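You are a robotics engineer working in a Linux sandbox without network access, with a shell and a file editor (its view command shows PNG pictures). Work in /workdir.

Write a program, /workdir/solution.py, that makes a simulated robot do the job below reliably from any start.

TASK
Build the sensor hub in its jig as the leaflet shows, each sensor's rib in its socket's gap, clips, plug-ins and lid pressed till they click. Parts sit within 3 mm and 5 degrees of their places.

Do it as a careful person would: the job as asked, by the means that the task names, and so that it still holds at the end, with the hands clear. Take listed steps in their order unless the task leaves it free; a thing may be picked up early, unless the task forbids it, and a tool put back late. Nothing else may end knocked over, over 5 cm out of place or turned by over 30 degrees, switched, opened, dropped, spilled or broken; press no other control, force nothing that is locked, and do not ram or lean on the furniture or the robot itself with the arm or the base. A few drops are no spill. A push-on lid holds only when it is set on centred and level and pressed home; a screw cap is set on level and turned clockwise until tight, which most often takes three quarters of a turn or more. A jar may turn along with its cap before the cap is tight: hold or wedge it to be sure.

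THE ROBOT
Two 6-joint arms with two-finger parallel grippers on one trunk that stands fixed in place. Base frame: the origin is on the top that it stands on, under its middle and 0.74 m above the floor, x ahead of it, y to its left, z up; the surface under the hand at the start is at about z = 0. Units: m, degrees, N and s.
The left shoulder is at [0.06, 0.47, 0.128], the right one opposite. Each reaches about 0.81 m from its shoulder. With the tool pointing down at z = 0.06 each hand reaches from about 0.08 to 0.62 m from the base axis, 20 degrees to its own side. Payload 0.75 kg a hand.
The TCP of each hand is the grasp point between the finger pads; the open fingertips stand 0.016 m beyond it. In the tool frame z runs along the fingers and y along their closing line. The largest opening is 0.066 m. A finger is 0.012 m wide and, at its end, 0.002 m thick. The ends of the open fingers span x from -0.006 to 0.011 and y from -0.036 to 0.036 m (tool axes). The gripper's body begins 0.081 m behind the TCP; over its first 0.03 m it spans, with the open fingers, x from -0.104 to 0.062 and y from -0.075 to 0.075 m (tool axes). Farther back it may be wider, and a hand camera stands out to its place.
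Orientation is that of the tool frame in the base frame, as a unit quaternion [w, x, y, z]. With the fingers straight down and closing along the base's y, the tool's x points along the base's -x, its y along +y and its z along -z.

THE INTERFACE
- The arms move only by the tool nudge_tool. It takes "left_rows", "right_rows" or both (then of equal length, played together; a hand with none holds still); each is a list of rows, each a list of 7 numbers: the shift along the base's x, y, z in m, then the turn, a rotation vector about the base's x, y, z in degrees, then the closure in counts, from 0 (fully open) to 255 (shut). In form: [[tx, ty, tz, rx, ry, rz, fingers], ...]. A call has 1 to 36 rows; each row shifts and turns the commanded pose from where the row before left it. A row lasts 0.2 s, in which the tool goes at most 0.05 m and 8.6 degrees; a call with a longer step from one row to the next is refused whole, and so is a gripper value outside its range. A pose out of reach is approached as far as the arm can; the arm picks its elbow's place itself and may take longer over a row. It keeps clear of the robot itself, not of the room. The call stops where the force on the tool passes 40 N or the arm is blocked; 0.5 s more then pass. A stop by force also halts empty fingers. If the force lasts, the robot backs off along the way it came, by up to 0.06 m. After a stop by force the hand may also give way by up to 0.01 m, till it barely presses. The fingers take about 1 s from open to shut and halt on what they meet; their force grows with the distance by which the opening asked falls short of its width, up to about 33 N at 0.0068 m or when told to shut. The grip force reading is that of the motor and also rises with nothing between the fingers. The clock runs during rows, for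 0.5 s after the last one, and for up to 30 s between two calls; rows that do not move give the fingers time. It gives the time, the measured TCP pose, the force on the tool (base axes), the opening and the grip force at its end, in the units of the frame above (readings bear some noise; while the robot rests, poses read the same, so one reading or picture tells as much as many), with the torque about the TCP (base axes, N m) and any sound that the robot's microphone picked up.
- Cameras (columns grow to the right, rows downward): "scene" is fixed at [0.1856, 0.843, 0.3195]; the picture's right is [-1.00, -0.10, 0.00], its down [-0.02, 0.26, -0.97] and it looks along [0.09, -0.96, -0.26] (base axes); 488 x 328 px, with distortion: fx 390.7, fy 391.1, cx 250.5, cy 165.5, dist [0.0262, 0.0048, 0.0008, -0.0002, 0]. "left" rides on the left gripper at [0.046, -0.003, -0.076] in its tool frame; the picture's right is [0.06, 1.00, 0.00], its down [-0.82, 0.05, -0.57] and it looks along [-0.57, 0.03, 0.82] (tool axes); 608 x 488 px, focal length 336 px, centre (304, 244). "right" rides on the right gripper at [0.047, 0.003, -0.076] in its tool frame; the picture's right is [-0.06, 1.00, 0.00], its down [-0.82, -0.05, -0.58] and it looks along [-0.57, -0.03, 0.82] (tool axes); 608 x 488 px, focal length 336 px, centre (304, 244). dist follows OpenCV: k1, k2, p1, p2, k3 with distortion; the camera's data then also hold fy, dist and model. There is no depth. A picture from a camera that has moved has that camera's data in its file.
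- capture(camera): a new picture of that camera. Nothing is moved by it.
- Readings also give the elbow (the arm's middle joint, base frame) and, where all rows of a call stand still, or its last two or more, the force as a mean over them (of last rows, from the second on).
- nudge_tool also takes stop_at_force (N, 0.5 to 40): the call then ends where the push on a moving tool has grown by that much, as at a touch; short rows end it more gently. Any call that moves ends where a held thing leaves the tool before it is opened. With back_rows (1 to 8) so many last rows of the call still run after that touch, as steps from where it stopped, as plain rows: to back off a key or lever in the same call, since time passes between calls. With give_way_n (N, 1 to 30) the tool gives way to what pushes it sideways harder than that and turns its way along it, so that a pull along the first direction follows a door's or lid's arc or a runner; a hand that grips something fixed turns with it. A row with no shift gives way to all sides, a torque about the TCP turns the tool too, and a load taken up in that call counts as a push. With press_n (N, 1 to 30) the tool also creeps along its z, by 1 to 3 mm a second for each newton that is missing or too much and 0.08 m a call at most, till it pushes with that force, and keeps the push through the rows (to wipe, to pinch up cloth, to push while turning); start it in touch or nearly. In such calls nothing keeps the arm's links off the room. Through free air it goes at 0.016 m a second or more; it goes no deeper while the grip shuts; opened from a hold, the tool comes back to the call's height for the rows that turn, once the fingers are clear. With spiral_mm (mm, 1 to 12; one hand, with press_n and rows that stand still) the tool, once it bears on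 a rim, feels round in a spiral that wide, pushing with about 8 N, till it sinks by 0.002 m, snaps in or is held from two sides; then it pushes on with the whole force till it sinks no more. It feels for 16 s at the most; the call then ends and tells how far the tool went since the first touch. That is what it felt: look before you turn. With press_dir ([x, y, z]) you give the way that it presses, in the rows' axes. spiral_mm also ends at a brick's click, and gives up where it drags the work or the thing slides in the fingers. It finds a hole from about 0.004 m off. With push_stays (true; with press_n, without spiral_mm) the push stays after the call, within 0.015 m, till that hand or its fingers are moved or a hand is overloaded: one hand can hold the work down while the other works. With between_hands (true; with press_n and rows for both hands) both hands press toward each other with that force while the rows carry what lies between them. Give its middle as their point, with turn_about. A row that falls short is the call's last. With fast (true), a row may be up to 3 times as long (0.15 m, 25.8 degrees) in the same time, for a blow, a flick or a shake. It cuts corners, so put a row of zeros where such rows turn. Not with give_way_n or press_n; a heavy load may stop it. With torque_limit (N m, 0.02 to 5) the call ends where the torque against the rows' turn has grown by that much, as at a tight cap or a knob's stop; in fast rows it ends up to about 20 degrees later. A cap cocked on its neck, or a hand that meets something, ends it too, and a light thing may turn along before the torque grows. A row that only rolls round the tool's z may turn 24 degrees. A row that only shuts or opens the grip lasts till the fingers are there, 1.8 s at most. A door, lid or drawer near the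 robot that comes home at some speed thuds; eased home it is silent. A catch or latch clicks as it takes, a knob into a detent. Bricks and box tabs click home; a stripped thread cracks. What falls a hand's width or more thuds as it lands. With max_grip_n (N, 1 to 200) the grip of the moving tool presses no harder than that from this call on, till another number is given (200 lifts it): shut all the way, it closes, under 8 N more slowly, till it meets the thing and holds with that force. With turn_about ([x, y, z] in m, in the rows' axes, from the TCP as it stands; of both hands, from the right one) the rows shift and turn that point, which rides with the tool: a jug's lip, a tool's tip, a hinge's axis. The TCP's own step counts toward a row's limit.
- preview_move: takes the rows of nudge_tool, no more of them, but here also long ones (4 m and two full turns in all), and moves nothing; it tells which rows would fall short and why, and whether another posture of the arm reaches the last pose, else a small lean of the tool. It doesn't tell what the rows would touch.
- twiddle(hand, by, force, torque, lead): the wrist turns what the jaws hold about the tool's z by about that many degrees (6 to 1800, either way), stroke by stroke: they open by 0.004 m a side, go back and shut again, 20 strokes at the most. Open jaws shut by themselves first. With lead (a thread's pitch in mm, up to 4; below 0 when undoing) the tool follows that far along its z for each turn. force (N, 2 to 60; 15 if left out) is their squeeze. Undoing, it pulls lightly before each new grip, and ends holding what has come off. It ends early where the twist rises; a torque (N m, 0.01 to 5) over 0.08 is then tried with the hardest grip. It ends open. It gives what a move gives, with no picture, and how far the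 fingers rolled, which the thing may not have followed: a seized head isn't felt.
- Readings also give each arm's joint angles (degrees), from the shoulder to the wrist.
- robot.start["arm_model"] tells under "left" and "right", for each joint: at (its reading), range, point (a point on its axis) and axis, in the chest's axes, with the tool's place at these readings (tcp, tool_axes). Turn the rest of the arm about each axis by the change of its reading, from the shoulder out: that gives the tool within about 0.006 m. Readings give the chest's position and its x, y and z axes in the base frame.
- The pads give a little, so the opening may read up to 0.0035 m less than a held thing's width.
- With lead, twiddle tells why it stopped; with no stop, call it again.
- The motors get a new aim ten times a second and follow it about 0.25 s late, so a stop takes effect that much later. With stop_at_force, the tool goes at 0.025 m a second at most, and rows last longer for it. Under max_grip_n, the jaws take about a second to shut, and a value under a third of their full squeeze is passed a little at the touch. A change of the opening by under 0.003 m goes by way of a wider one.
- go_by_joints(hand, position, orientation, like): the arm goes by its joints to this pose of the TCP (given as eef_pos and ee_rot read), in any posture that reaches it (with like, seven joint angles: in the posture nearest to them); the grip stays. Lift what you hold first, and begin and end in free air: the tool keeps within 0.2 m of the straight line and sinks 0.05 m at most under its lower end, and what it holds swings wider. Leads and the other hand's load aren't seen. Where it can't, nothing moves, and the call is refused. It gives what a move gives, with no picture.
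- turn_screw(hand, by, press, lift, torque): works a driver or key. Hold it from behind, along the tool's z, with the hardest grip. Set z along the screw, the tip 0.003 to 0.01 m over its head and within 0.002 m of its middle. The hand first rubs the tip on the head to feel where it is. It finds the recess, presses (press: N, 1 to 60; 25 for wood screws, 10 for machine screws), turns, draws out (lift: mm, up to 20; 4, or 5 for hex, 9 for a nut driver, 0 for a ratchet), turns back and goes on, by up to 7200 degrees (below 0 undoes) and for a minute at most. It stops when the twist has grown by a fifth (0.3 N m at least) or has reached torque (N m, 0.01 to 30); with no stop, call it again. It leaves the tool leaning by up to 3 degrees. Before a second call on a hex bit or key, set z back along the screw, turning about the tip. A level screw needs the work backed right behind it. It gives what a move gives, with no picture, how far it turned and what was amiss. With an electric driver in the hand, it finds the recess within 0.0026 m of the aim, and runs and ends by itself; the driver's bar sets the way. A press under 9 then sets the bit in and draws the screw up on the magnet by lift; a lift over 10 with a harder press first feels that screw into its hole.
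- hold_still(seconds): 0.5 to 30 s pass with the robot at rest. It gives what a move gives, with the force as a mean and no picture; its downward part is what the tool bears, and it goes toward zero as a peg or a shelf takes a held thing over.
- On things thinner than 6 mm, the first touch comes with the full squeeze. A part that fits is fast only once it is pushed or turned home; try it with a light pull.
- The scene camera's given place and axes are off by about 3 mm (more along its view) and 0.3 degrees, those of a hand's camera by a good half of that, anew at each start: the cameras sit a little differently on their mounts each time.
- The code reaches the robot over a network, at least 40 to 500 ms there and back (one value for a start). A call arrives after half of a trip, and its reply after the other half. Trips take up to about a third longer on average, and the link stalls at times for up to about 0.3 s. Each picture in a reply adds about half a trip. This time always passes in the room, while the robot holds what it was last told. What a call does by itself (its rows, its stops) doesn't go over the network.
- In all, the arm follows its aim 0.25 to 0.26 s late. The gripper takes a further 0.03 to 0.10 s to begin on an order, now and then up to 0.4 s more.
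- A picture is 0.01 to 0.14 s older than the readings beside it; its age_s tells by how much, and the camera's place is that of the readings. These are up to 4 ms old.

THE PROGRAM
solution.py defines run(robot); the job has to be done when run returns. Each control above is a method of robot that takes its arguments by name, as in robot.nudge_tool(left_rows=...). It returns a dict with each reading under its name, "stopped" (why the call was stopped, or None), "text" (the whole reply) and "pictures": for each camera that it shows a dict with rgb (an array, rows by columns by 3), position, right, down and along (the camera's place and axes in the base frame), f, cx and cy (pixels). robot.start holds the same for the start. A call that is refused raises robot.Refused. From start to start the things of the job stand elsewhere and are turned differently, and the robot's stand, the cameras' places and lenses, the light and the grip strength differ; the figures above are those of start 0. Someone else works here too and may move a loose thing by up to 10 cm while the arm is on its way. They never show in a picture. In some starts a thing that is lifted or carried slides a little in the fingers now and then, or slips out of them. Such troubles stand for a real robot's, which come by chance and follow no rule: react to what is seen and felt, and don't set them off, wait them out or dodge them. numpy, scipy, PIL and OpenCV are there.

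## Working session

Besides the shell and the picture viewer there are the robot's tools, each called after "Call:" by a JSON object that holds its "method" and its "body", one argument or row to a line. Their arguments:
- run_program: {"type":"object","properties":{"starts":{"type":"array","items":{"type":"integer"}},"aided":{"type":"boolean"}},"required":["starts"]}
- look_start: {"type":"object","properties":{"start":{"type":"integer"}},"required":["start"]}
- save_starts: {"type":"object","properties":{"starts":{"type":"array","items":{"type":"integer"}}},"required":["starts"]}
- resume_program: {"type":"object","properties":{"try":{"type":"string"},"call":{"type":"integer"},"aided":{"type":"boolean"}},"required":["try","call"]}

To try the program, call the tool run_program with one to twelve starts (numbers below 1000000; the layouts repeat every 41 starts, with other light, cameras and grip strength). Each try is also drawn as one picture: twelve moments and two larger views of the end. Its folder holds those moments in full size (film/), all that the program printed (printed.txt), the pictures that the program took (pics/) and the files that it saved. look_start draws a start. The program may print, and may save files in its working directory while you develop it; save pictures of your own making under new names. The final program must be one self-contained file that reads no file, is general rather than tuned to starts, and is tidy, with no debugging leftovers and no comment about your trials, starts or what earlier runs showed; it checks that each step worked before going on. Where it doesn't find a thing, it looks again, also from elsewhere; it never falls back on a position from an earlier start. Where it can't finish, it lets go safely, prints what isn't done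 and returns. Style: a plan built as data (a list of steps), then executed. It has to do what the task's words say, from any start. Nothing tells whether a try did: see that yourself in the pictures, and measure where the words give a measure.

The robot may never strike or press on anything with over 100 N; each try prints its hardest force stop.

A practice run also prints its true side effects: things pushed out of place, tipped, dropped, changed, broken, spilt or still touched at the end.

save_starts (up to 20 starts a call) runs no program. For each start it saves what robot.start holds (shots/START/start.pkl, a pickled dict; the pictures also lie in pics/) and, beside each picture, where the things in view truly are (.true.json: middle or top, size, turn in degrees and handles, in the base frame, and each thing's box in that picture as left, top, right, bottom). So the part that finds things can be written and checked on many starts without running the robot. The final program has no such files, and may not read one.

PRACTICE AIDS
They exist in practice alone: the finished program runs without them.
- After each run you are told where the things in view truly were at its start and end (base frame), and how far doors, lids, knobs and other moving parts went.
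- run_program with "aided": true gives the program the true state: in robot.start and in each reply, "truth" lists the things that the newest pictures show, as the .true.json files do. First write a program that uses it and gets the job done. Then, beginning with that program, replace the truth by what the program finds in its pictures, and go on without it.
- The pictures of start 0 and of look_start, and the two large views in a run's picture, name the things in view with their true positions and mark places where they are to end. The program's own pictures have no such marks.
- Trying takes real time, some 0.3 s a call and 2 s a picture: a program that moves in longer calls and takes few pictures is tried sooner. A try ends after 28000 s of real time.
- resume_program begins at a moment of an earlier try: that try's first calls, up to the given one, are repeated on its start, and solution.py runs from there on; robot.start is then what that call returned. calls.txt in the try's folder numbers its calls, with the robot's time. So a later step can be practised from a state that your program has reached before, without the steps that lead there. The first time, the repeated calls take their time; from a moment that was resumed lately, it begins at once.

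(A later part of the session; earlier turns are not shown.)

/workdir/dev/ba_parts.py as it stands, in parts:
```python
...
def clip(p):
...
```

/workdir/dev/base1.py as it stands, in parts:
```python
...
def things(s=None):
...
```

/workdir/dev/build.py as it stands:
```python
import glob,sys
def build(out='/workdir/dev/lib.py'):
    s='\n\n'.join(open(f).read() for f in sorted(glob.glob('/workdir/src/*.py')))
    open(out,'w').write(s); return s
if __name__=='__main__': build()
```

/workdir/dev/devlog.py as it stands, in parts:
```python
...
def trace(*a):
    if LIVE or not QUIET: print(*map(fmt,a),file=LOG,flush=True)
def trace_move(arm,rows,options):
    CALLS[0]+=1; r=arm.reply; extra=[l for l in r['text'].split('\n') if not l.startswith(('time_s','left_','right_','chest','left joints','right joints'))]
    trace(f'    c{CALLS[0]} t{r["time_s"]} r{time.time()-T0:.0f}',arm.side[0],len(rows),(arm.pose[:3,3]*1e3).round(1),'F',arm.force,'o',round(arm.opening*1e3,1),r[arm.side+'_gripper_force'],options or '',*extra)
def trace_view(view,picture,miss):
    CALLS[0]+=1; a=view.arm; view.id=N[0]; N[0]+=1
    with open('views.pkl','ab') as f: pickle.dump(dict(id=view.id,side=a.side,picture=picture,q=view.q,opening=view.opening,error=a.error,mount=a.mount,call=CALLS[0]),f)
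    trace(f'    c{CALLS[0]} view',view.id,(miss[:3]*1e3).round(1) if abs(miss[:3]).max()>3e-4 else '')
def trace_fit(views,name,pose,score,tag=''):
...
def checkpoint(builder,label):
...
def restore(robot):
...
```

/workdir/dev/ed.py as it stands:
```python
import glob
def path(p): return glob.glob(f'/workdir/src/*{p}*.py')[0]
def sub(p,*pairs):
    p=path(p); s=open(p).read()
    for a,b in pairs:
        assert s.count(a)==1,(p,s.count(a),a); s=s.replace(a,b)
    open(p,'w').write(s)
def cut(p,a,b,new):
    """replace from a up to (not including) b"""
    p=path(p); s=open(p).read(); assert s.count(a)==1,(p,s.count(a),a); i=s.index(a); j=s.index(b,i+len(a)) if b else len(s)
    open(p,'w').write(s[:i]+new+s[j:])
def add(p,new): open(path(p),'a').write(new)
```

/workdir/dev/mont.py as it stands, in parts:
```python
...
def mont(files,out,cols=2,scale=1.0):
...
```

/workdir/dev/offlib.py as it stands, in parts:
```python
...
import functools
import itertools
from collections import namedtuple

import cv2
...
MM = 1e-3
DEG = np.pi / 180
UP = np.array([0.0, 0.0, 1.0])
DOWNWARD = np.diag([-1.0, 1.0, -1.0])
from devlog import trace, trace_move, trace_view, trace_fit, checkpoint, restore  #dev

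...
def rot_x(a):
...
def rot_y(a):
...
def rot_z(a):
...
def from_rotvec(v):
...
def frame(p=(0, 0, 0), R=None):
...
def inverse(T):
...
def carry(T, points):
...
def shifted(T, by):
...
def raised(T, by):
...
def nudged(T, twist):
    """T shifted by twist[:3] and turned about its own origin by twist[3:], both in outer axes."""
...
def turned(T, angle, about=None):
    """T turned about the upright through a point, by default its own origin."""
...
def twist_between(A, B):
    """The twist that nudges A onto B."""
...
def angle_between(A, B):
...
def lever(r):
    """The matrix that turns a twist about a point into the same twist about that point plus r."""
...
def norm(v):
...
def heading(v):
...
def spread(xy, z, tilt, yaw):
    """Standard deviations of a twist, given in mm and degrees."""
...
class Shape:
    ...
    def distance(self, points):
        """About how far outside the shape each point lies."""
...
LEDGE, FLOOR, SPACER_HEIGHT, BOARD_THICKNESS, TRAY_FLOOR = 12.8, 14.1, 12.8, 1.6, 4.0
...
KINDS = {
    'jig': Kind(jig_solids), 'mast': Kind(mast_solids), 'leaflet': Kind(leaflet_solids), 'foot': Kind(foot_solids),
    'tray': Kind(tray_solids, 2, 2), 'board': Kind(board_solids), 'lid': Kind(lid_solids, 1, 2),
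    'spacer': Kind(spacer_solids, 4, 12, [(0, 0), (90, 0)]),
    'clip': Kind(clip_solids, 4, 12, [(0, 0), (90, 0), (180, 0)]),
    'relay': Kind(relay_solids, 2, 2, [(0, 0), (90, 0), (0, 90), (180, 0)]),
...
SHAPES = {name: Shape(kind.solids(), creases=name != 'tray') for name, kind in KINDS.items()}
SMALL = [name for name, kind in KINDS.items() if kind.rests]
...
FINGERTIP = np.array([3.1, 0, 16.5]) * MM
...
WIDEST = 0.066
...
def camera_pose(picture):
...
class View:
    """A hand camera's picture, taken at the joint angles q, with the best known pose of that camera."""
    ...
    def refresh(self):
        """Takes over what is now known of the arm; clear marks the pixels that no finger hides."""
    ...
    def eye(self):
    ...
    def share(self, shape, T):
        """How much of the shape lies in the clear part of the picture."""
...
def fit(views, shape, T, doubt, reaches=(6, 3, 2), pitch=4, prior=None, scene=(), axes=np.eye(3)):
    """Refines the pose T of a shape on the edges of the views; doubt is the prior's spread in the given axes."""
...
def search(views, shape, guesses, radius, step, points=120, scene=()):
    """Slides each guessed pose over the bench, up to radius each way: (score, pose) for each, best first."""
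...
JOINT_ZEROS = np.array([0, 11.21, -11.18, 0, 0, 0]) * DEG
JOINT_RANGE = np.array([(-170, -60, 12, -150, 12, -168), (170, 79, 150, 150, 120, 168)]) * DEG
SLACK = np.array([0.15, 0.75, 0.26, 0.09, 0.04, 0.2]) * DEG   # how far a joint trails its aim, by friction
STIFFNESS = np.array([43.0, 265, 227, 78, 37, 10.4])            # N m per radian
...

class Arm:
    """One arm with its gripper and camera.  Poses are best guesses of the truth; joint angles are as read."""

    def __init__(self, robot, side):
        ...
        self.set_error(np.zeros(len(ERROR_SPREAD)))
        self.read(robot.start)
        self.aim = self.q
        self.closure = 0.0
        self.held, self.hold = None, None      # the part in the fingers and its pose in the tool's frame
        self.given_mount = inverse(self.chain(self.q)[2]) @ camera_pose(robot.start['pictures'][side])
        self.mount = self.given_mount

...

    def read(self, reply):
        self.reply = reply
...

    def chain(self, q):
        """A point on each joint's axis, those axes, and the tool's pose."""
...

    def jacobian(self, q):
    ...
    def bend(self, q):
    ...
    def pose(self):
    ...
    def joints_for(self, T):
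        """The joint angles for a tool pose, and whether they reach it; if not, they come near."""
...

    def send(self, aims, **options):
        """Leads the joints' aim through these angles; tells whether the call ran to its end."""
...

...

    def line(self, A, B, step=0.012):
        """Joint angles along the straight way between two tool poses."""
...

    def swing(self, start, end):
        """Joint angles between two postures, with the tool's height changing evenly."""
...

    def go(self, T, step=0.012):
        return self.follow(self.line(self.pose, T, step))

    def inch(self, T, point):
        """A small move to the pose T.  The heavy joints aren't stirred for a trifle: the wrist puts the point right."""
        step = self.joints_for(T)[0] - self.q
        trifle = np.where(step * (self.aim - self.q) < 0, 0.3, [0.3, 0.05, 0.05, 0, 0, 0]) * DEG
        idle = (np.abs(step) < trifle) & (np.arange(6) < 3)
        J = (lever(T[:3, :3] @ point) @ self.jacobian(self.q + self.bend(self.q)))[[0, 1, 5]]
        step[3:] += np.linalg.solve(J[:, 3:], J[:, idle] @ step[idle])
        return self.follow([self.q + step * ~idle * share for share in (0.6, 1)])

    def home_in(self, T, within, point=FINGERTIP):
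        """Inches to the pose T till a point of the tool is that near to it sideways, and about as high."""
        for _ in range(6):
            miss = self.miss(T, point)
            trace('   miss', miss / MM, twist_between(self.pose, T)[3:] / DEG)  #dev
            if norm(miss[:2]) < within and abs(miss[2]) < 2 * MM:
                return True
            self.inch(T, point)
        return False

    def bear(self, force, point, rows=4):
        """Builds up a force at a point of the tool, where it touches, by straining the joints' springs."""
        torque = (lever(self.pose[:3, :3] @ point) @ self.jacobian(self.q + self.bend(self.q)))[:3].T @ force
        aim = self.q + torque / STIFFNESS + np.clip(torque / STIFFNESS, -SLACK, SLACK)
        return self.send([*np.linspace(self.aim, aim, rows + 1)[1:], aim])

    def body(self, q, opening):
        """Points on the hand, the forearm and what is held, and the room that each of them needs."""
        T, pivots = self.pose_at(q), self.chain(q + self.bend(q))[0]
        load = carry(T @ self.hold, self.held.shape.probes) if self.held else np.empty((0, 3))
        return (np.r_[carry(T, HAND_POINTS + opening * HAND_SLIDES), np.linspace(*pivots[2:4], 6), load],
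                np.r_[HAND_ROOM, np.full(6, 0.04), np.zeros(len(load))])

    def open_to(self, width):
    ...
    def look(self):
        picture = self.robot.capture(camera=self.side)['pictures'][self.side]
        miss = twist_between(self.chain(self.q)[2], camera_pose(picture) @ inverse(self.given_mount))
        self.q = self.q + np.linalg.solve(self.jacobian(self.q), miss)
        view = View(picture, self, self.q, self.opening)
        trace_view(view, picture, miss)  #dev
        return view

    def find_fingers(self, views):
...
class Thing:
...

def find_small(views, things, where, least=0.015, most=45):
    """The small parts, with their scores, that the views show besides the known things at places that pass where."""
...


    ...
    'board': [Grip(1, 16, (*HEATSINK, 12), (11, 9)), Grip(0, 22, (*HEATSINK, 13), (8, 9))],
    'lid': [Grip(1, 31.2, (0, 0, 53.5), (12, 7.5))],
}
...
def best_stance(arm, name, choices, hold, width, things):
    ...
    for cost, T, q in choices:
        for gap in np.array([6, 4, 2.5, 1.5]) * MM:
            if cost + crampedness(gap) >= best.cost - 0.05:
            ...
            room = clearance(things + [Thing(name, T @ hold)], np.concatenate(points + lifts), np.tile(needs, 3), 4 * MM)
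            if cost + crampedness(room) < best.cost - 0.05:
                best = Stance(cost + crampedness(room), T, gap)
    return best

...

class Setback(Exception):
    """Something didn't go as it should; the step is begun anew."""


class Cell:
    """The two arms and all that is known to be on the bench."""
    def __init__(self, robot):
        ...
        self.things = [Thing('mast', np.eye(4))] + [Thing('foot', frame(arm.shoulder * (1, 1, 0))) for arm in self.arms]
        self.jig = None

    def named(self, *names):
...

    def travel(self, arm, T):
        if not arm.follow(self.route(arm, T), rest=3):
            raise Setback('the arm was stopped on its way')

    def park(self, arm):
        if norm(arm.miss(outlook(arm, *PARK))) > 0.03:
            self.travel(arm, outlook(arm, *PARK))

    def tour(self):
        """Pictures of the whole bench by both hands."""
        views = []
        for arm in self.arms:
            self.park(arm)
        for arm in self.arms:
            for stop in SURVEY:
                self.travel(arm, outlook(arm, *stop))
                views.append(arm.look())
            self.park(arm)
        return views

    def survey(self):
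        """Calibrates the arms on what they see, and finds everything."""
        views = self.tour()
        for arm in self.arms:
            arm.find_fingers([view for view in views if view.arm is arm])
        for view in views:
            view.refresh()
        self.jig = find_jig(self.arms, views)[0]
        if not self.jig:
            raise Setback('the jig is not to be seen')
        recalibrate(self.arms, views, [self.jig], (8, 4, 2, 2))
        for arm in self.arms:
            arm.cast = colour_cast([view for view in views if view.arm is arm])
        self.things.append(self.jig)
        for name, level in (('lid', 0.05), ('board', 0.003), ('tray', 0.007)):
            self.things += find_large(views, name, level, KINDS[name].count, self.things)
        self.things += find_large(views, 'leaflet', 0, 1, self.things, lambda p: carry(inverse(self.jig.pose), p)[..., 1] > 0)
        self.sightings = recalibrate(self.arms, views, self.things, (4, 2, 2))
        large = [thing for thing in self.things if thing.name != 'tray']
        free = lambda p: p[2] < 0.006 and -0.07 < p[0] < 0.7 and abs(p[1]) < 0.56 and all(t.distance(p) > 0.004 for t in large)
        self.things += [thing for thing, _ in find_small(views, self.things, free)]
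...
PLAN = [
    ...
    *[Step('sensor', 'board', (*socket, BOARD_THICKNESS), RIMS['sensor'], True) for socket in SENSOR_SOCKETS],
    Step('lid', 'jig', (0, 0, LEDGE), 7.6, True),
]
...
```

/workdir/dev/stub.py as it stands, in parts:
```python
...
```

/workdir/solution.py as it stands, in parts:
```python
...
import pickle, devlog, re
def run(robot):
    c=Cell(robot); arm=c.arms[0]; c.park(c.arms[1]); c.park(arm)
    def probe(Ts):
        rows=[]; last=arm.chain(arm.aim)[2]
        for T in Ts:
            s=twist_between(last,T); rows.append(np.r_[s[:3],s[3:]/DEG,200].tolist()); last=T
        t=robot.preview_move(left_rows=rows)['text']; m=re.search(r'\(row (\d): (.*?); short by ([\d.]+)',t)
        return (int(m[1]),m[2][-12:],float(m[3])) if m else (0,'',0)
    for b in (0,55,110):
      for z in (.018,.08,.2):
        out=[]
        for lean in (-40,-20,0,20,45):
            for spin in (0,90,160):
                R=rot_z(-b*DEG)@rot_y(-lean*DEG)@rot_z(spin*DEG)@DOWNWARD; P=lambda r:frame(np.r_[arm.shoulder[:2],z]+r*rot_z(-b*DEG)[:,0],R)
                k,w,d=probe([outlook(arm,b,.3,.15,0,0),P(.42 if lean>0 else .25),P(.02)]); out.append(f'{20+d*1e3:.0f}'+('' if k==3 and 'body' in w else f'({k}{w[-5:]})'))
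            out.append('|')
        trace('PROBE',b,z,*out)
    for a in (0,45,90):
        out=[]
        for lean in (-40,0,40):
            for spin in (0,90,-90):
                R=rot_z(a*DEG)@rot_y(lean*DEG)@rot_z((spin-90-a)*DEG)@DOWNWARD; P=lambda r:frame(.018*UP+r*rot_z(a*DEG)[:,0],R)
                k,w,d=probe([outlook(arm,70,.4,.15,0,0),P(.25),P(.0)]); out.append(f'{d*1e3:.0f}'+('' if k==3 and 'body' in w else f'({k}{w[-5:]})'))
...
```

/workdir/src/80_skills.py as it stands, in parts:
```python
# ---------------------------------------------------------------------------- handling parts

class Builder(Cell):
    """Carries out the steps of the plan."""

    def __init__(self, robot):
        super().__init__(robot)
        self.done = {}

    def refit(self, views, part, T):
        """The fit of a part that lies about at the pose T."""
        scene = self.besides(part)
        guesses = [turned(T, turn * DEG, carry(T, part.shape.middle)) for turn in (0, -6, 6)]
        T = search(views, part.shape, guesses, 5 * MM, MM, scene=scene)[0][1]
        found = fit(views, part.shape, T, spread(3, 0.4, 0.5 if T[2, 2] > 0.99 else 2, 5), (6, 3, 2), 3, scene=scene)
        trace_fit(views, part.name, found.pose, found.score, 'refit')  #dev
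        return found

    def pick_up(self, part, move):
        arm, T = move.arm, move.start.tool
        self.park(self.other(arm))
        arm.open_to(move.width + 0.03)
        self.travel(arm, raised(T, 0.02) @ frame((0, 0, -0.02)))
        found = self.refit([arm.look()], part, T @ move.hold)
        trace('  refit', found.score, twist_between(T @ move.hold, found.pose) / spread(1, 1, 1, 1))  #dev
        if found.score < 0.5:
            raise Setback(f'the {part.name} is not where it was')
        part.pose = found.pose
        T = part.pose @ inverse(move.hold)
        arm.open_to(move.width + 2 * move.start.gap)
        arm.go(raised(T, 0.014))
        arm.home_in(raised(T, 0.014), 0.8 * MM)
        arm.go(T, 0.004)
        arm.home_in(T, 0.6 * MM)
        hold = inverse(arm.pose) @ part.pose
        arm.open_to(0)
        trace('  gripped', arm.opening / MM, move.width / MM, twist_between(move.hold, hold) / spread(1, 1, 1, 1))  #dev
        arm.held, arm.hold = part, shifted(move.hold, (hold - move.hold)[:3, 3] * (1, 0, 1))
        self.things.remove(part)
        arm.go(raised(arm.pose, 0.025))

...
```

```bash
cd /workdir/dev && cat > t.py <<'E'
from ed import *
sub('70_cell',('''class Setback(Exception):
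    """Something didn't go as it should; the step is begun anew."""


''',''))
sub('40_arm',("[0.15, 0.75, 0.26, 0.09, 0.04, 0.2]","[0.16, 0.75, 0.26, 0.12, 0.04, 0.2]"),
("class Arm:",'''class Setback(Exception):
    """Something didn't go as it should; the step is begun anew."""


class Arm:'''),
("""        self.read(robot.start)
""","""        self.clicks = 0                        # catches heard to take, less those heard to let go
        self.read(robot.start)
"""),
("        self.held, self.hold = None, None      # the part in the fingers and its pose in the tool's frame\n",
 "        self.held, self.hold = None, None      # the part in the fingers and its pose in the tool's frame\n"),
("""        picture = self.robot.capture(camera=self.side)['pictures'][self.side]
        miss = twist_between(self.chain(self.q)[2], camera_pose(picture) @ inverse(self.given_mount))
        self.q = self.q + np.linalg.solve(self.jacobian(self.q), miss)
        view = View(picture, self, self.q, self.opening)
        trace_view(view, picture, miss)  #dev
""","""        reply = self.robot.capture(camera=self.side)
        self.listen(reply)
        view = View(reply['pictures'][self.side], self, self.q, self.opening)
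        trace_view(view, reply)  #dev
"""))
cut('40_arm',"    def read(self","    def chain(",'''    def listen(self, reply):
        sounds = ' '.join(line for line in reply['text'].splitlines() if line.startswith('heard'))
        self.clicks += sounds.count('snap') + sounds.count('click') - sounds.count('pop')

    def read(self, reply):
        """Takes in a reply.  The joint angles come rounded, so they are refined by the tool's pose."""
        self.reply = reply
        self.listen(reply)
        self.opening = reply[self.side + '_opening']
        self.force = np.array(reply[self.side + '_ft_force'])  #dev
        q = self.signs * np.delete(reply[self.side + '_joint angles'], 2) * DEG + JOINT_ZEROS
        tool = frame(reply[self.side + '_eef_pos'], Rotation.from_quat(np.roll(reply[self.side + '_ee_rot'], -1)).as_matrix())
        J, weight = self.jacobian(q), np.repeat([100, 0.3], 3)
        self.q = q + np.linalg.solve(J.T * weight @ J + np.eye(6), J.T * weight @ twist_between(self.chain(q)[2], tool))

''')
cut('40_arm',"    def send(self","    def line(",'''    def rows(self, aims, split=True):
        rows, last = [], self.chain(self.aim)[2]
        for q in aims:
            T = self.chain(q)[2]
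            step = twist_between(last, T)
            n = 1 + split * int(max(norm(step[:3]) / 0.045, norm(step[3:]) / (8.4 * DEG)))
            rows += [np.r_[step[:3] / n, step[3:] / n / DEG, self.closure].tolist()] * n
            last = T
        return rows

    def send(self, aims):
        """Leads the joints' aim through these angles; tells whether that ran to its end."""
        rows = self.rows(aims)
        self.aim = aims[-1]
        for first in range(0, len(rows), 36):
            self.read(self.robot.nudge_tool(**{self.side + '_rows': rows[first:first + 36]}))
            trace_move(self, rows)  #dev
            if self.reply['stopped']:
                self.aim = self.q
                return False
        return True

    def follow(self, path, rest=1):
        """Goes through these joint angles, leading each joint by its slack.

        The motors scatter, so only a part of a small miss is taken as an error of the aim.
        """
        aims, aim, last = [], self.aim, self.q
        for q in path:
            moving = np.abs(q - last) > 0.02 * DEG
            aim = np.where(moving, q + np.sign(q - last) * SLACK, aim)
            last = np.where(moving, q, last)
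            aims.append(aim)
        if not self.send(aims + [aim] * rest):
            raise Setback(self.reply['stopped'])
        return last

    def glide(self, path, rest=1):
        """Follows a path in free air.  The motors scatter, so a small miss counts only partly as an error of the aim."""
        end = self.follow(path, rest)
        self.aim = self.aim + self.q - end - 0.6 * np.clip(self.q - end, -0.25 * DEG, 0.25 * DEG)

    def allows(self, T, opening):
        """Whether the robot, which keeps clear of its own feet and mast, lets the hand come down to the pose T."""
        if norm((T[:3, 3] - self.shoulder)[:2]) > 0.28 and norm(T[:2, 3]) > 0.22:
            return True
        if abs(self.opening - opening) > 4 * MM:
            self.open_to(opening)
        path = self.swing(self.q, self.joints_for(raised(T, 0.15))[0])
        rows = self.rows(path[::-2][::-1] + [self.joints_for(T)[0] + SLACK * (0, 1, 1.5, 0, 0, 0)], split=False)
        text = self.robot.preview_move(**{self.side + '_rows': rows})['text']
        trace_preview(text, len(rows))  #dev
        short = re.search(r'fall short: ([^(]*)', text)
        return not short or str(len(rows)) not in re.findall(r'\\d+', short[1])

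''')
sub('40_arm',("""        \"\"\"Goes through these joint angles, leading each joint by its slack.

        The motors scatter, so only a part of a small miss is taken as an error of the aim.
        \"\"\"
""","""        \"\"\"Goes through these joint angles, leading each joint by its slack; gives where it should end.\"\"\"
"""))
cut('40_arm',"    def go(self","    def body(",'''    def go(self, T, step=0.012):
        self.glide(self.line(self.pose, T, step))

    def inch(self, T, point, rows=2):
        """A short path to the pose T.  The heavy joints aren't stirred for a trifle: the wrist puts the point right."""
        step = self.joints_for(T)[0] - self.q
        trifle = np.where(step * (self.aim - self.q) < 0, 0.25, 0.08) * DEG
        idle = (np.abs(step) < trifle) & (np.arange(6) < 3)
        J = (lever(T[:3, :3] @ point) @ self.jacobian(self.q + self.bend(self.q)))[[0, 1, 5]]
        step[3:] += np.linalg.solve(J[:, 3:], J[:, idle] @ step[idle])
        return np.linspace(self.q, self.q + step * ~idle, rows + 1)[1:]

    def home_in(self, T, within, point=FINGERTIP, tries=4):
        """Inches to the pose T till a point of the tool is that near to it sideways, and about as high."""
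        for _ in range(tries):
            miss = self.miss(T, point)
            trace('   miss', miss / MM, twist_between(self.pose, T)[3:] / DEG)  #dev
            if norm(miss[:2]) < within and abs(miss[2]) < 2 * MM and angle_between(self.pose, T) < DEG:
                return
            self.glide(self.inch(T, point))

    def lower(self, T, point=FINGERTIP):
        """Comes down slowly to the pose T, making good any sideways miss first; it may touch on the way."""
        drop = -self.miss(T, point)[2]
        self.follow([self.inch(raised(T, above), point)[-1] for above in np.arange(0, max(drop - MM, MM), 2.5 * MM)[::-1]])

    def bear(self, newtons, point=FINGERTIP):
        """Pushes down with about that force at a point of the tool, where it touches, by straining the joints' springs."""
        levers = -(lever(self.pose[:3, :3] @ point) @ self.jacobian(self.q + self.bend(self.q)))[2]
        aim = self.q + newtons * levers / STIFFNESS + SLACK * np.clip(levers / 0.1, -1, 1) * min(newtons, 1)
        return self.send([*np.linspace(self.aim, aim, 4)[1:], aim])

''')
sub('00_head',("import itertools\n","import itertools\nimport re\n"),("trace_fit,","trace_fit, trace_preview,"))
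sub('65_grasps',("""            if cost + crampedness(room) < best.cost - 0.05:
""","""            if cost + crampedness(room) < best.cost - 0.05 and arm.allows(T, width + 2 * gap):
"""),("[6, 4, 2.5, 1.5]","[5.5, 3.5, 2]"))
add('65_grasps','''

def free_spot(arm, near, things):
    """A spot on the bare bench with room round it, in easy reach and not far from a place."""
    spots = [outlook(arm, bearing, radius, 0, 0, 0)[:3, 3]
             for bearing in range(-4, 90, 3) for radius in np.arange(0.32, 0.53, 0.025)]
    posts = np.outer((0.003, 0.08), UP)
    room = lambda spot: min(thing.distance(spot + posts, (0, 0.07), 0.07) for thing in things)
    return max(spots, key=lambda spot: room(spot) - 0.05 * norm(spot - near))


def plan_detour(arms, name, start, end, things, rim):
    """The first move of a way by a free spot, where the part is set down and grasped anew, or None.

    Its cost is that of the whole way.  Where two moves won't do, it is one that turns the part over.
    """
    spots = [free_spot(arm, start[:3, 3], things) for arm in arms if norm(start[:3, 3] - arm.shoulder) < 0.75]
    for rest in KINDS[name].rests[:1 if name == 'fuse' else 3]:
        stops = [T for spot in spots for T in rest_poses(name, spot, rest, 45)]
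        onward = [cost_of(plan_move(arms, name, T, end, things, rim), 30) for T in stops]
        best = None
        for k in np.argsort(onward):
            if onward[k] + 3 < cost_of(best):
                move = plan_move(arms, name, start, stops[k], things)
                if cost_of(move) + onward[k] + 2 < cost_of(best):
                    best = move._replace(cost=move.cost + onward[k] + 2)
        if best:
            return best
    return None


def cost_of(move, otherwise=np.inf):
    return move.cost if move else otherwise
''')
cut('60_find',"def find_small(",None,'''def find_small(views, things, wanted, where, least=0.015, most=45):
    """As many small parts of each kind as are wanted, at most, besides the known things and at places that pass where."""
    finds = []
    for place in list(filter(where, odd_spots(views, things, least)))[:most]:
        scene = things + [thing for thing, _ in finds]
        if any(thing.distance(place + 4 * MM * UP) < 4 * MM for thing in scene if thing.name in SMALL):
            continue
        chosen = views_of(views, place, scene, 7)
        names = [name for name in SMALL if sum(t.name == name and score > 0.75 for t, score in finds) < wanted[name]]
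        fits = {name: identify(chosen[:4], name, place, scene) for name in names if painted(chosen, place, name) > 25 * MM ** 2}
        if 'clip' in fits and 'spacer' in fits and norm(fits['clip'].pose[:2, 3] - fits['spacer'].pose[:2, 3]) < 8 * MM:
            del fits['spacer']
        name = max(fits, key=lambda n: fits[n].merit, default=None)
        trace('  spot', (place / MM).round(), len(chosen), {n: round(float(f.score), 2) for n, f in fits.items()})  #dev
        if name and fits[name].score > 0.55 and fits[name].count > 15:
            thing = Thing(name, fits[name].pose)
            inside = carry(thing.pose, 0.7 * thing.shape.probes + 0.3 * thing.shape.middle)
            if all(other.distance(inside) > -1 * MM for other in scene):
                finds.append((thing, fits[name].score))
                trace_fit(chosen[:1], name, thing.pose, fits[name].score, 'found')  #dev
    finds.sort(key=lambda entry: -entry[1])
    return [thing for name in SMALL for thing in [t for t, _ in finds if t.name == name][:wanted[name]]]


def settled(name, T, things):
    """The pose T made exact where the part plainly lies flat on the bench or a tray; a round part has its x level."""
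    shape, R = SHAPES[name], T[:3, :3]
    middle = carry(T, shape.middle)
    if KINDS[name].turns > 2 and abs(R[2, 2]) < 0.99:
        R = R @ rot_z(heading(R[2]) - np.pi / 2)
    ups = [(rot_y(b * DEG) @ rot_x(a * DEG) @ P[:3, :3])[2] for a, b in KINDS[name].rests or [(0, 0)] for P in alike(name, np.eye(4))]
    up = R @ max(ups, key=lambda v: v @ R[2])
    if up[2] > np.cos(5 * DEG):
        R = from_rotvec(np.cross(up, UP)) @ R
    T = frame(middle - R @ shape.middle, R)
    above = carry(T, shape.corners)[:, 2].min() - heights([thing for thing in things if thing.name == 'tray'], middle)
    return raised(T, -above) if abs(above) < 2 * MM else T
''')
cut('70_cell',"    def travel(self",None,'''    def travel(self, arm, T):
        arm.glide(self.route(arm, T), rest=2)

    def park(self, arm):
        if norm(arm.miss(outlook(arm, *PARK))) > 0.03:
            self.travel(arm, outlook(arm, *PARK))

    def tour(self, stops):
        """Pictures by the open hands from those of these arms' poses that there is a way to."""
        views = []
        for arm, T in stops:
            self.park(self.other(arm))
            if arm.closure:
                arm.open_to(WIDEST)
            q, reached = arm.joints_for(T)
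            if reached and clearance(self.things, *arm.body(q, WIDEST), 0.02) > CRUISE_ROOM:
                self.travel(arm, T)
                views.append(arm.look())
        return views

    def grand_tour(self, turn=0):
        return self.tour((arm, outlook(arm, *np.add(stop, (0, 0, 0, turn, 0)))) for arm in self.arms for stop in SURVEY)

    def look_round(self, place, distance=0.15):
        """Pictures of a place from three sides."""
        arm = min(self.arms, key=lambda arm: norm(arm.shoulder - place))
        stops = []
        for spin in (-110, 0, 110):
            for lean, further in itertools.product((0, -15, 15, 30, 45), (0, 0.05)):
                R = rot_z(heading(place - arm.shoulder)) @ rot_y(-lean * DEG) @ rot_z(spin * DEG) @ DOWNWARD
                T = frame(place - R @ (-0.02, 0, distance + further), R)
                q, reached = arm.joints_for(T)
                if reached and clearance(self.things, *arm.body(q, WIDEST), 0.02) > CRUISE_ROOM:
                    stops.append((arm, T))
                    break
        return self.tour(stops)

    def survey(self):
        """Calibrates the arms on what they see, and finds everything."""
        for arm in self.arms:
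            self.park(arm)
        views = self.grand_tour()
        for arm in self.arms:
            arm.find_fingers([view for view in views if view.arm is arm])
        for view in views:
            view.refresh()
        jig = find_jig(self.arms, views)[0]
        if not jig:
            raise Setback('the jig is not to be seen')
        recalibrate(self.arms, views, [jig], (8, 4, 2, 2))
        for arm in self.arms:
            arm.cast = colour_cast([view for view in views if view.arm is arm])
        self.things.append(jig)
        self.fixed.append(jig)
        self.seek_large(views)
        recalibrate(self.arms, views, self.things, (4, 2, 2))
        self.seek_small(views)

    def missing(self, name):
        return KINDS[name].count - len(self.named(name))

    def seek_large(self, views):
        behind = lambda points: carry(inverse(self.named('jig')[0].pose), points)[..., 1] > 0
        for name, level in (('lid', 0.05), ('board', 0.003), ('tray', 0.007)):
            if self.missing(name):
                self.things += find_large(views, name, level, self.missing(name), self.things)
        if self.missing('leaflet'):
            self.things += find_large(views, 'leaflet', 0, 1, self.things, behind)

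    def seek_small(self, views, highest=0.006):
        """Looks for the missing small parts on surfaces up to that high."""
        def where(place):
            return (place[2] < highest and -0.07 < place[0] < 0.74 and abs(place[1]) < 0.58
                    and all(thing.distance(place) > 0.004 for thing in barred))

        barred = self.named('mast', 'leaflet', *(('jig', 'board', 'lid', 'foot') if highest < 0.008 else ()))
        wanted = {name: self.missing(name) for name in SMALL}
        if any(wanted.values()):
            for part in find_small(views, self.things, wanted, where):
                self.things.append(Thing(part.name, settled(part.name, part.pose, self.things)))

    def refit(self, views, thing, T):
        """The fit of a thing that lies about at the pose T."""
        scene = self.besides(thing)
        guesses = [turned(T, turn * DEG, carry(T, thing.shape.middle)) for turn in (0, -6, 6)]
        T = search(views, thing.shape, guesses[:1 if KINDS[thing.name].turns > 2 else 3], 5 * MM, MM, scene=scene)[0][1]
        found = fit(views, thing.shape, T, spread(3, 0.4, 0.5 if T[2, 2] > 0.999 else 2, 5), (6, 3, 2), 3, scene=scene)
        trace_fit(views[:1], thing.name, found.pose, found.score, 'refit')  #dev
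        trace('  refit', thing.name, found.score, twist_between(T, found.pose) / spread(1, 1, 1, 1))  #dev
        return found

    def take_stock(self, views):
        """Brings the loose things up to date on what these views show."""
        for thing in self.besides(*self.fixed, *self.named('leaflet')):
            near = [view for view in views if norm(view.eye - thing.middle) < 0.35]
            if thing.name in SMALL:
                near = views_of(near, thing.middle - 6 * MM * UP, self.besides(thing), 3)
            near = [view for view in near if view.share(thing.shape, thing.pose) > 0.6][:4]
            if len(near) > 1:
                found = self.refit(near, thing, thing.pose)
                if found.score < (0.5 if thing.name in SMALL else 0.3):
                    self.things.remove(thing)
                else:
                    thing.pose = settled(thing.name, found.pose, self.besides(thing))
        self.seek_large(views)
        self.seek_small(views)
''')
sub('70_cell',("        self.jig = None\n","        self.fixed = list(self.things)\n"))
open('/workdir/src/80_skills.py','w').write('''# ---------------------------------------------------------------------------- handling parts

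PRESSES = (2, 5, 8, 12, 16, 20)     # N


class Builder(Cell):
    """Carries out the steps of the plan."""

    def __init__(self, robot):
        super().__init__(robot)
        self.done = {}
        self.busy_at = np.array(WORK_MIDDLE)

    @property
    def clicks(self):
        return sum(arm.clicks for arm in self.arms)

    def loose(self, name):
        """The parts of a kind that are still to be fitted; if none is known, they are looked for."""
        for turn in (0, 50, None):
            parts = [part for part in self.named(name) if part not in self.fixed]
            if parts:
                return parts
            if turn is not None:
                self.take_stock(self.grand_tour(turn))
        raise Setback(f'no {name} is to be seen')

    def fetch(self, name, goal):
        """Takes a part of that kind in a grasp that suits the goal; gives that move."""
        rim = RIMS.get(name, 0)
        for _ in range(5):
            parts = self.loose(name)
            plans = [(plan_move(self.arms, name, part.pose, goal, self.besides(part), rim), part, True) for part in parts]
            if min(cost_of(plan[0]) for plan in plans) > 9:
                plans += [(plan_detour(self.arms, name, part.pose, goal, self.besides(part), rim), part, False) for part in parts]
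            move, part, direct = min(plans, key=lambda plan: cost_of(plan[0]))
            self.busy_at = part.middle
            if not move:
                raise Setback(f'there is no way to grasp the {name}')
            trace('MOVE', name, part.pose[:3, 3] / MM, move.arm.side, 'direct' * direct, move.cost, move.width / MM, [np.arcsin(-s.tool[2, 0]) / DEG for s in move[4:]])  #dev
            if self.approach(part, move):
                self.grasp(part, move)
                if direct:
                    return move
                self.set_down(move.arm, move.end.tool @ move.hold, move.end.gap)
        raise Setback(f'the {name} will not lie so that it can be fitted')

    def approach(self, part, move):
        """Looks at a part from just above it; tells whether it lies as the move was planned."""
        arm, planned = move.arm, move.start.tool @ move.hold
        self.park(self.other(arm))
        T = raised(move.start.tool, 0.02) @ frame((0, 0, -0.02))
        roomy = clearance(self.things, *arm.body(arm.joints_for(T)[0], move.width + 0.03), 0.01) > 0.005
        arm.open_to(move.width + (0.03 if roomy and arm.allows(T, move.width + 0.03) else 2 * move.start.gap))
        self.travel(arm, T)
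        found = self.refit([arm.look()], part, planned)
        if found.score < 0.5:
            self.things.remove(part)
            raise Setback(f'the {part.name} is not where it was')
        part.pose = found.pose
        return norm(part.middle - carry(planned, part.shape.middle)) < 4 * MM and angle_between(planned, part.pose) < 10 * DEG

    def grasp(self, part, move):
        arm, T = move.arm, part.pose @ inverse(move.hold)
        arm.open_to(move.width + 2 * move.start.gap)
        above = raised(T, 0.014)
        arm.go(above)
        arm.home_in(above, move.start.gap / 4)
        arm.lower(T)
        for _ in range(2):
            if arm.miss(T)[2] < -0.8 * MM:
                arm.lower(raised(T, 0.7 * max(arm.miss(T)[2], -3 * MM)))
        trace('  lowered', arm.miss(T) / MM)  #dev
        if norm(arm.miss(T)) > 4 * MM:
            raise Setback(f'the fingers do not get down to the {part.name}')
        arm.bear(0)
        arm.open_to(0)
        offset = (inverse(arm.pose) @ part.pose - move.hold)[:3, 3]
        trace('  gripped', arm.opening / MM, move.width / MM, offset / MM)  #dev
        if not max(move.width - 3.5 * MM, 1.2 * MM) < arm.opening < move.width + 2 * MM:
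            arm.open_to(move.width + 2 * move.start.gap)
            raise Setback(f'the fingers did not close on the {part.name}')
        arm.held, arm.hold = part, shifted(move.hold, offset * (1, 0, 1))
        self.things.remove(part)
        arm.go(raised(arm.pose, 0.02), 0.007)

    def check_grip(self, arm):
        if arm.opening < MM:
            raise Setback(f'the {arm.held.name} has left the fingers')

    def sight_held(self, arm, view):
        """Learns how the part sits in the fingers; gives it as a thing."""
        self.check_grip(arm)
        doubt = np.array([1.5, 0.4, 0.4, 1, 3, 1]) * spread(1, 1, 1, 1)
        found = fit([view], arm.held.shape, view.tool @ arm.hold, doubt, (8, 4, 2), 3, scene=self.things, axes=view.tool[:3, :3])
        trace('  held', found.score, found.count, twist_between(arm.hold, inverse(view.tool) @ found.pose) / spread(1, 1, 1, 1))  #dev
        trace_fit([view], arm.held.name, view.tool @ arm.hold, found.score, 'prior')  #dev
        trace_fit([view], arm.held.name, found.pose, found.score, 'held')  #dev
        arm.hold = inverse(view.tool) @ found.pose
        return Thing(arm.held.name, found.pose)

    def sight_anchor(self, view, anchor, *hiding):
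        """Where the jig or the board is by this view, which makes up for what error the arm has left."""
        found = fit([view], anchor.shape, anchor.pose, spread(1, 0.5, 0.2, 0.5), (8, 4, 2), 4,
                    scene=self.besides(anchor) + list(hiding))
        trace('  anchor', found.score, found.count, twist_between(anchor.pose, found.pose) / spread(1, 1, 1, 1))  #dev
        trace_fit([view], anchor.name, found.pose, found.score, 'anchor')  #dev
        return found.pose if found.score > 0.4 else anchor.pose

    def let_go(self, arm, pose, gap):
        part, arm.held = arm.held, None
        part.pose = pose
        self.things.append(part)
        arm.bear(0.5)
        arm.open_to(arm.opening + MM + 2 * min(gap, 3.5 * MM))
        arm.go(raised(arm.pose, 0.035), 0.009)
        return part

    def set_down(self, arm, pose, gap):
        """Sets the held part down on the bench and sees how it lies."""
        self.busy_at = pose[:3, 3]
        self.travel(arm, raised(pose, 0.012) @ inverse(arm.hold))
        self.sight_held(arm, arm.look())
        T = pose @ inverse(arm.hold)
        arm.home_in(raised(T, 0.008), 1.5 * MM)
        arm.lower(raised(T, -1.5 * MM))
        self.let_go(arm, pose, gap)

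    def line_up(self, arm, anchor, seat, above):
        """Brings the held part that high over its seat, by eye; gives the tool's pose when it is home."""
        for _ in range(3):
            view = arm.look()
            held = self.sight_held(arm, view)
            home = self.sight_anchor(view, anchor, held) @ seat @ inverse(arm.hold)
            miss = arm.miss(raised(home, above), arm.hold[:3, 3])
            steady = norm(miss) < 3 * MM and angle_between(arm.pose, home) < 2 * DEG
            arm.home_in(raised(home, above), 0.5 * MM, arm.hold[:3, 3])
            if steady:
                break
        return home

    def push_in(self, arm, home, step):
        """Lowers the lined-up part and presses it no harder than it takes; tells whether it went home."""
        point, clicks = arm.hold[:3, 3], self.clicks
        height = lambda: -arm.miss(home, point)[2] / MM
        report = lambda tag: trace('  ' + tag, -arm.miss(home, point) / MM, twist_between(home, arm.pose)[3:] / DEG)  #dev
        report('hover')  #dev
        arm.lower(raised(home, max(step.entry - 6, -1) * MM), point)
        report('enter')  #dev
        if height() > step.entry - 2:
            arm.bear(PRESSES[0], point)
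            report('press')  #dev
        if height() > step.entry - 2 and self.clicks == clicks:
            return False
        if step.entry > 8:
            arm.lower(raised(shifted(home, -arm.miss(home, point) * (0.5, 0.5, 0)), -1 * MM), point)
            report('down')  #dev
        at_home = (lambda: self.clicks > clicks) if step.clicks else (lambda: height() < 1.5)
        for newtons in PRESSES if step.clicks else PRESSES[:2]:
            if at_home() or height() < -4 or not arm.bear(newtons, point):
                break
            report(f'press{newtons}')  #dev
        return at_home() or height() < 2.5

    def sits(self, view, anchor, part):
        """Whether the view shows a part in its seat."""
        seat = self.sight_anchor(view, anchor) @ inverse(anchor.pose) @ part.pose
        found = fit([view], part.shape, seat, spread(1, 2, 2, 2), (8, 4, 2), 3, scene=self.besides(part))
        trace_fit([view], part.name, found.pose, found.score, 'placed')  #dev
        trace('PLACED', part.name, found.score, twist_between(seat, found.pose) / spread(1, 1, 1, 1))  #dev
        off = twist_between(seat, found.pose)
        if part.name == 'board':
            part.pose = nudged(part.pose, off * (1, 1, 0, 0, 0, 1))
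        return found.score > 0.35 and norm(off[:3]) < 3 * MM and norm(off[3:]) < 5 * DEG

    def install(self, step):
        anchor = self.named(step.on)[0]
        move = self.fetch(step.part, anchor.pose @ frame(np.array(step.at) * MM))
        arm, goal = move.arm, move.end.tool @ move.hold
        self.busy_at = goal[:3, 3]
        self.travel(arm, raised(goal, (step.entry + 14) * MM) @ inverse(arm.hold))
        for _ in range(6):
            home = self.line_up(arm, anchor, inverse(anchor.pose) @ goal, (step.entry + 4) * MM)
            if self.push_in(arm, home, step):
                break
            arm.go(raised(home, (step.entry + 9) * MM), 0.004)
        else:
            raise Setback(f'the {step.part} will not go in')
        part = self.let_go(arm, goal, move.end.gap)
        arm.open_to(move.width + 0.03)
        if not self.sits(arm.look(), anchor, part):
            self.things.remove(part)
            raise Setback(f'the {step.part} does not sit in its place')
        self.fixed.append(part)
        self.done[step] = part

    def recover(self):
        """Empties the hands, and looks where things went wrong."""
        for arm in self.arms:
            if arm.held:
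                arm.open_to(0)
                if arm.opening < MM:
                    self.busy_at, arm.held = arm.pose[:3, 3] * (1, 1, 0), None
                else:
                    self.set_down(arm, arm.held.pose, 2 * MM)
            if arm.pose[2, 3] < 0.1:
                arm.go(raised(arm.pose, 0.05))
        self.take_stock(self.look_round(self.busy_at))
''')
cut('90_plan',"def run(",None,'''def run(robot):
    builder = restore(robot)  #dev
    if not builder:
        builder = Builder(robot)
        builder.survey()
    for step in PLAN:
        for _ in range(3):
            if step in builder.done:
                break
            checkpoint(builder, step)  #dev
            try:
                builder.install(step)
            except Setback as setback:
                trace('SETBACK', setback)  #dev
                builder.recover()
        if step not in builder.done:
            print('not done', step)
            break
    checkpoint(builder, 'end')  #dev
    for arm in builder.arms:
        builder.park(arm)
''')
sub('90_plan',("(0, 0, LEDGE), 7.6","(0, 0, 14), 6.4"))
sub('65_grasps',("Grip(1, 31.2,","Grip(1, 34.6,"))
s=open('devlog.py').read()
s=s.replace("def trace_move(arm,rows,options):","def trace_preview(text,n):\n    CALLS[0]+=1; trace(f'    c{CALLS[0]} preview',n,text.split('short:')[-1][:120])\ndef trace_move(arm,rows,options=None):").replace("def trace_view(view,picture,miss):\n","def trace_view(view,reply):\n    picture=view.picture\n").replace(",(miss[:3]*1e3).round(1) if abs(miss[:3]).max()>3e-4 else '')",",*[l for l in reply['text'].splitlines() if 'heard' in l])").replace("'left joints',","'stops so far','left joints',")
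open('devlog.py','w').write(s)
E
python3 t.py; python3 build.py; cp stub.py ../solution.py; cat > t.py <<'E'
from tools import *
for s in (35,38):
    F=[f for f in stream(folder(f'010_start{s}')+'/fits.pkl') if f['name']=='lid']
    _,V=loadrun(f'010_start{s}',ids={f['ids'][0] for f in F})
    globals().setdefault('ims',[]).extend(overlay(V[f['ids'][0]],[('lid',f['pose'])],scale=1.1,dots=9) for f in (F[0],F[-1]))
mont(ims,'../v/a.png',2)
E
python3 t.py
```

```text
(no output)
```

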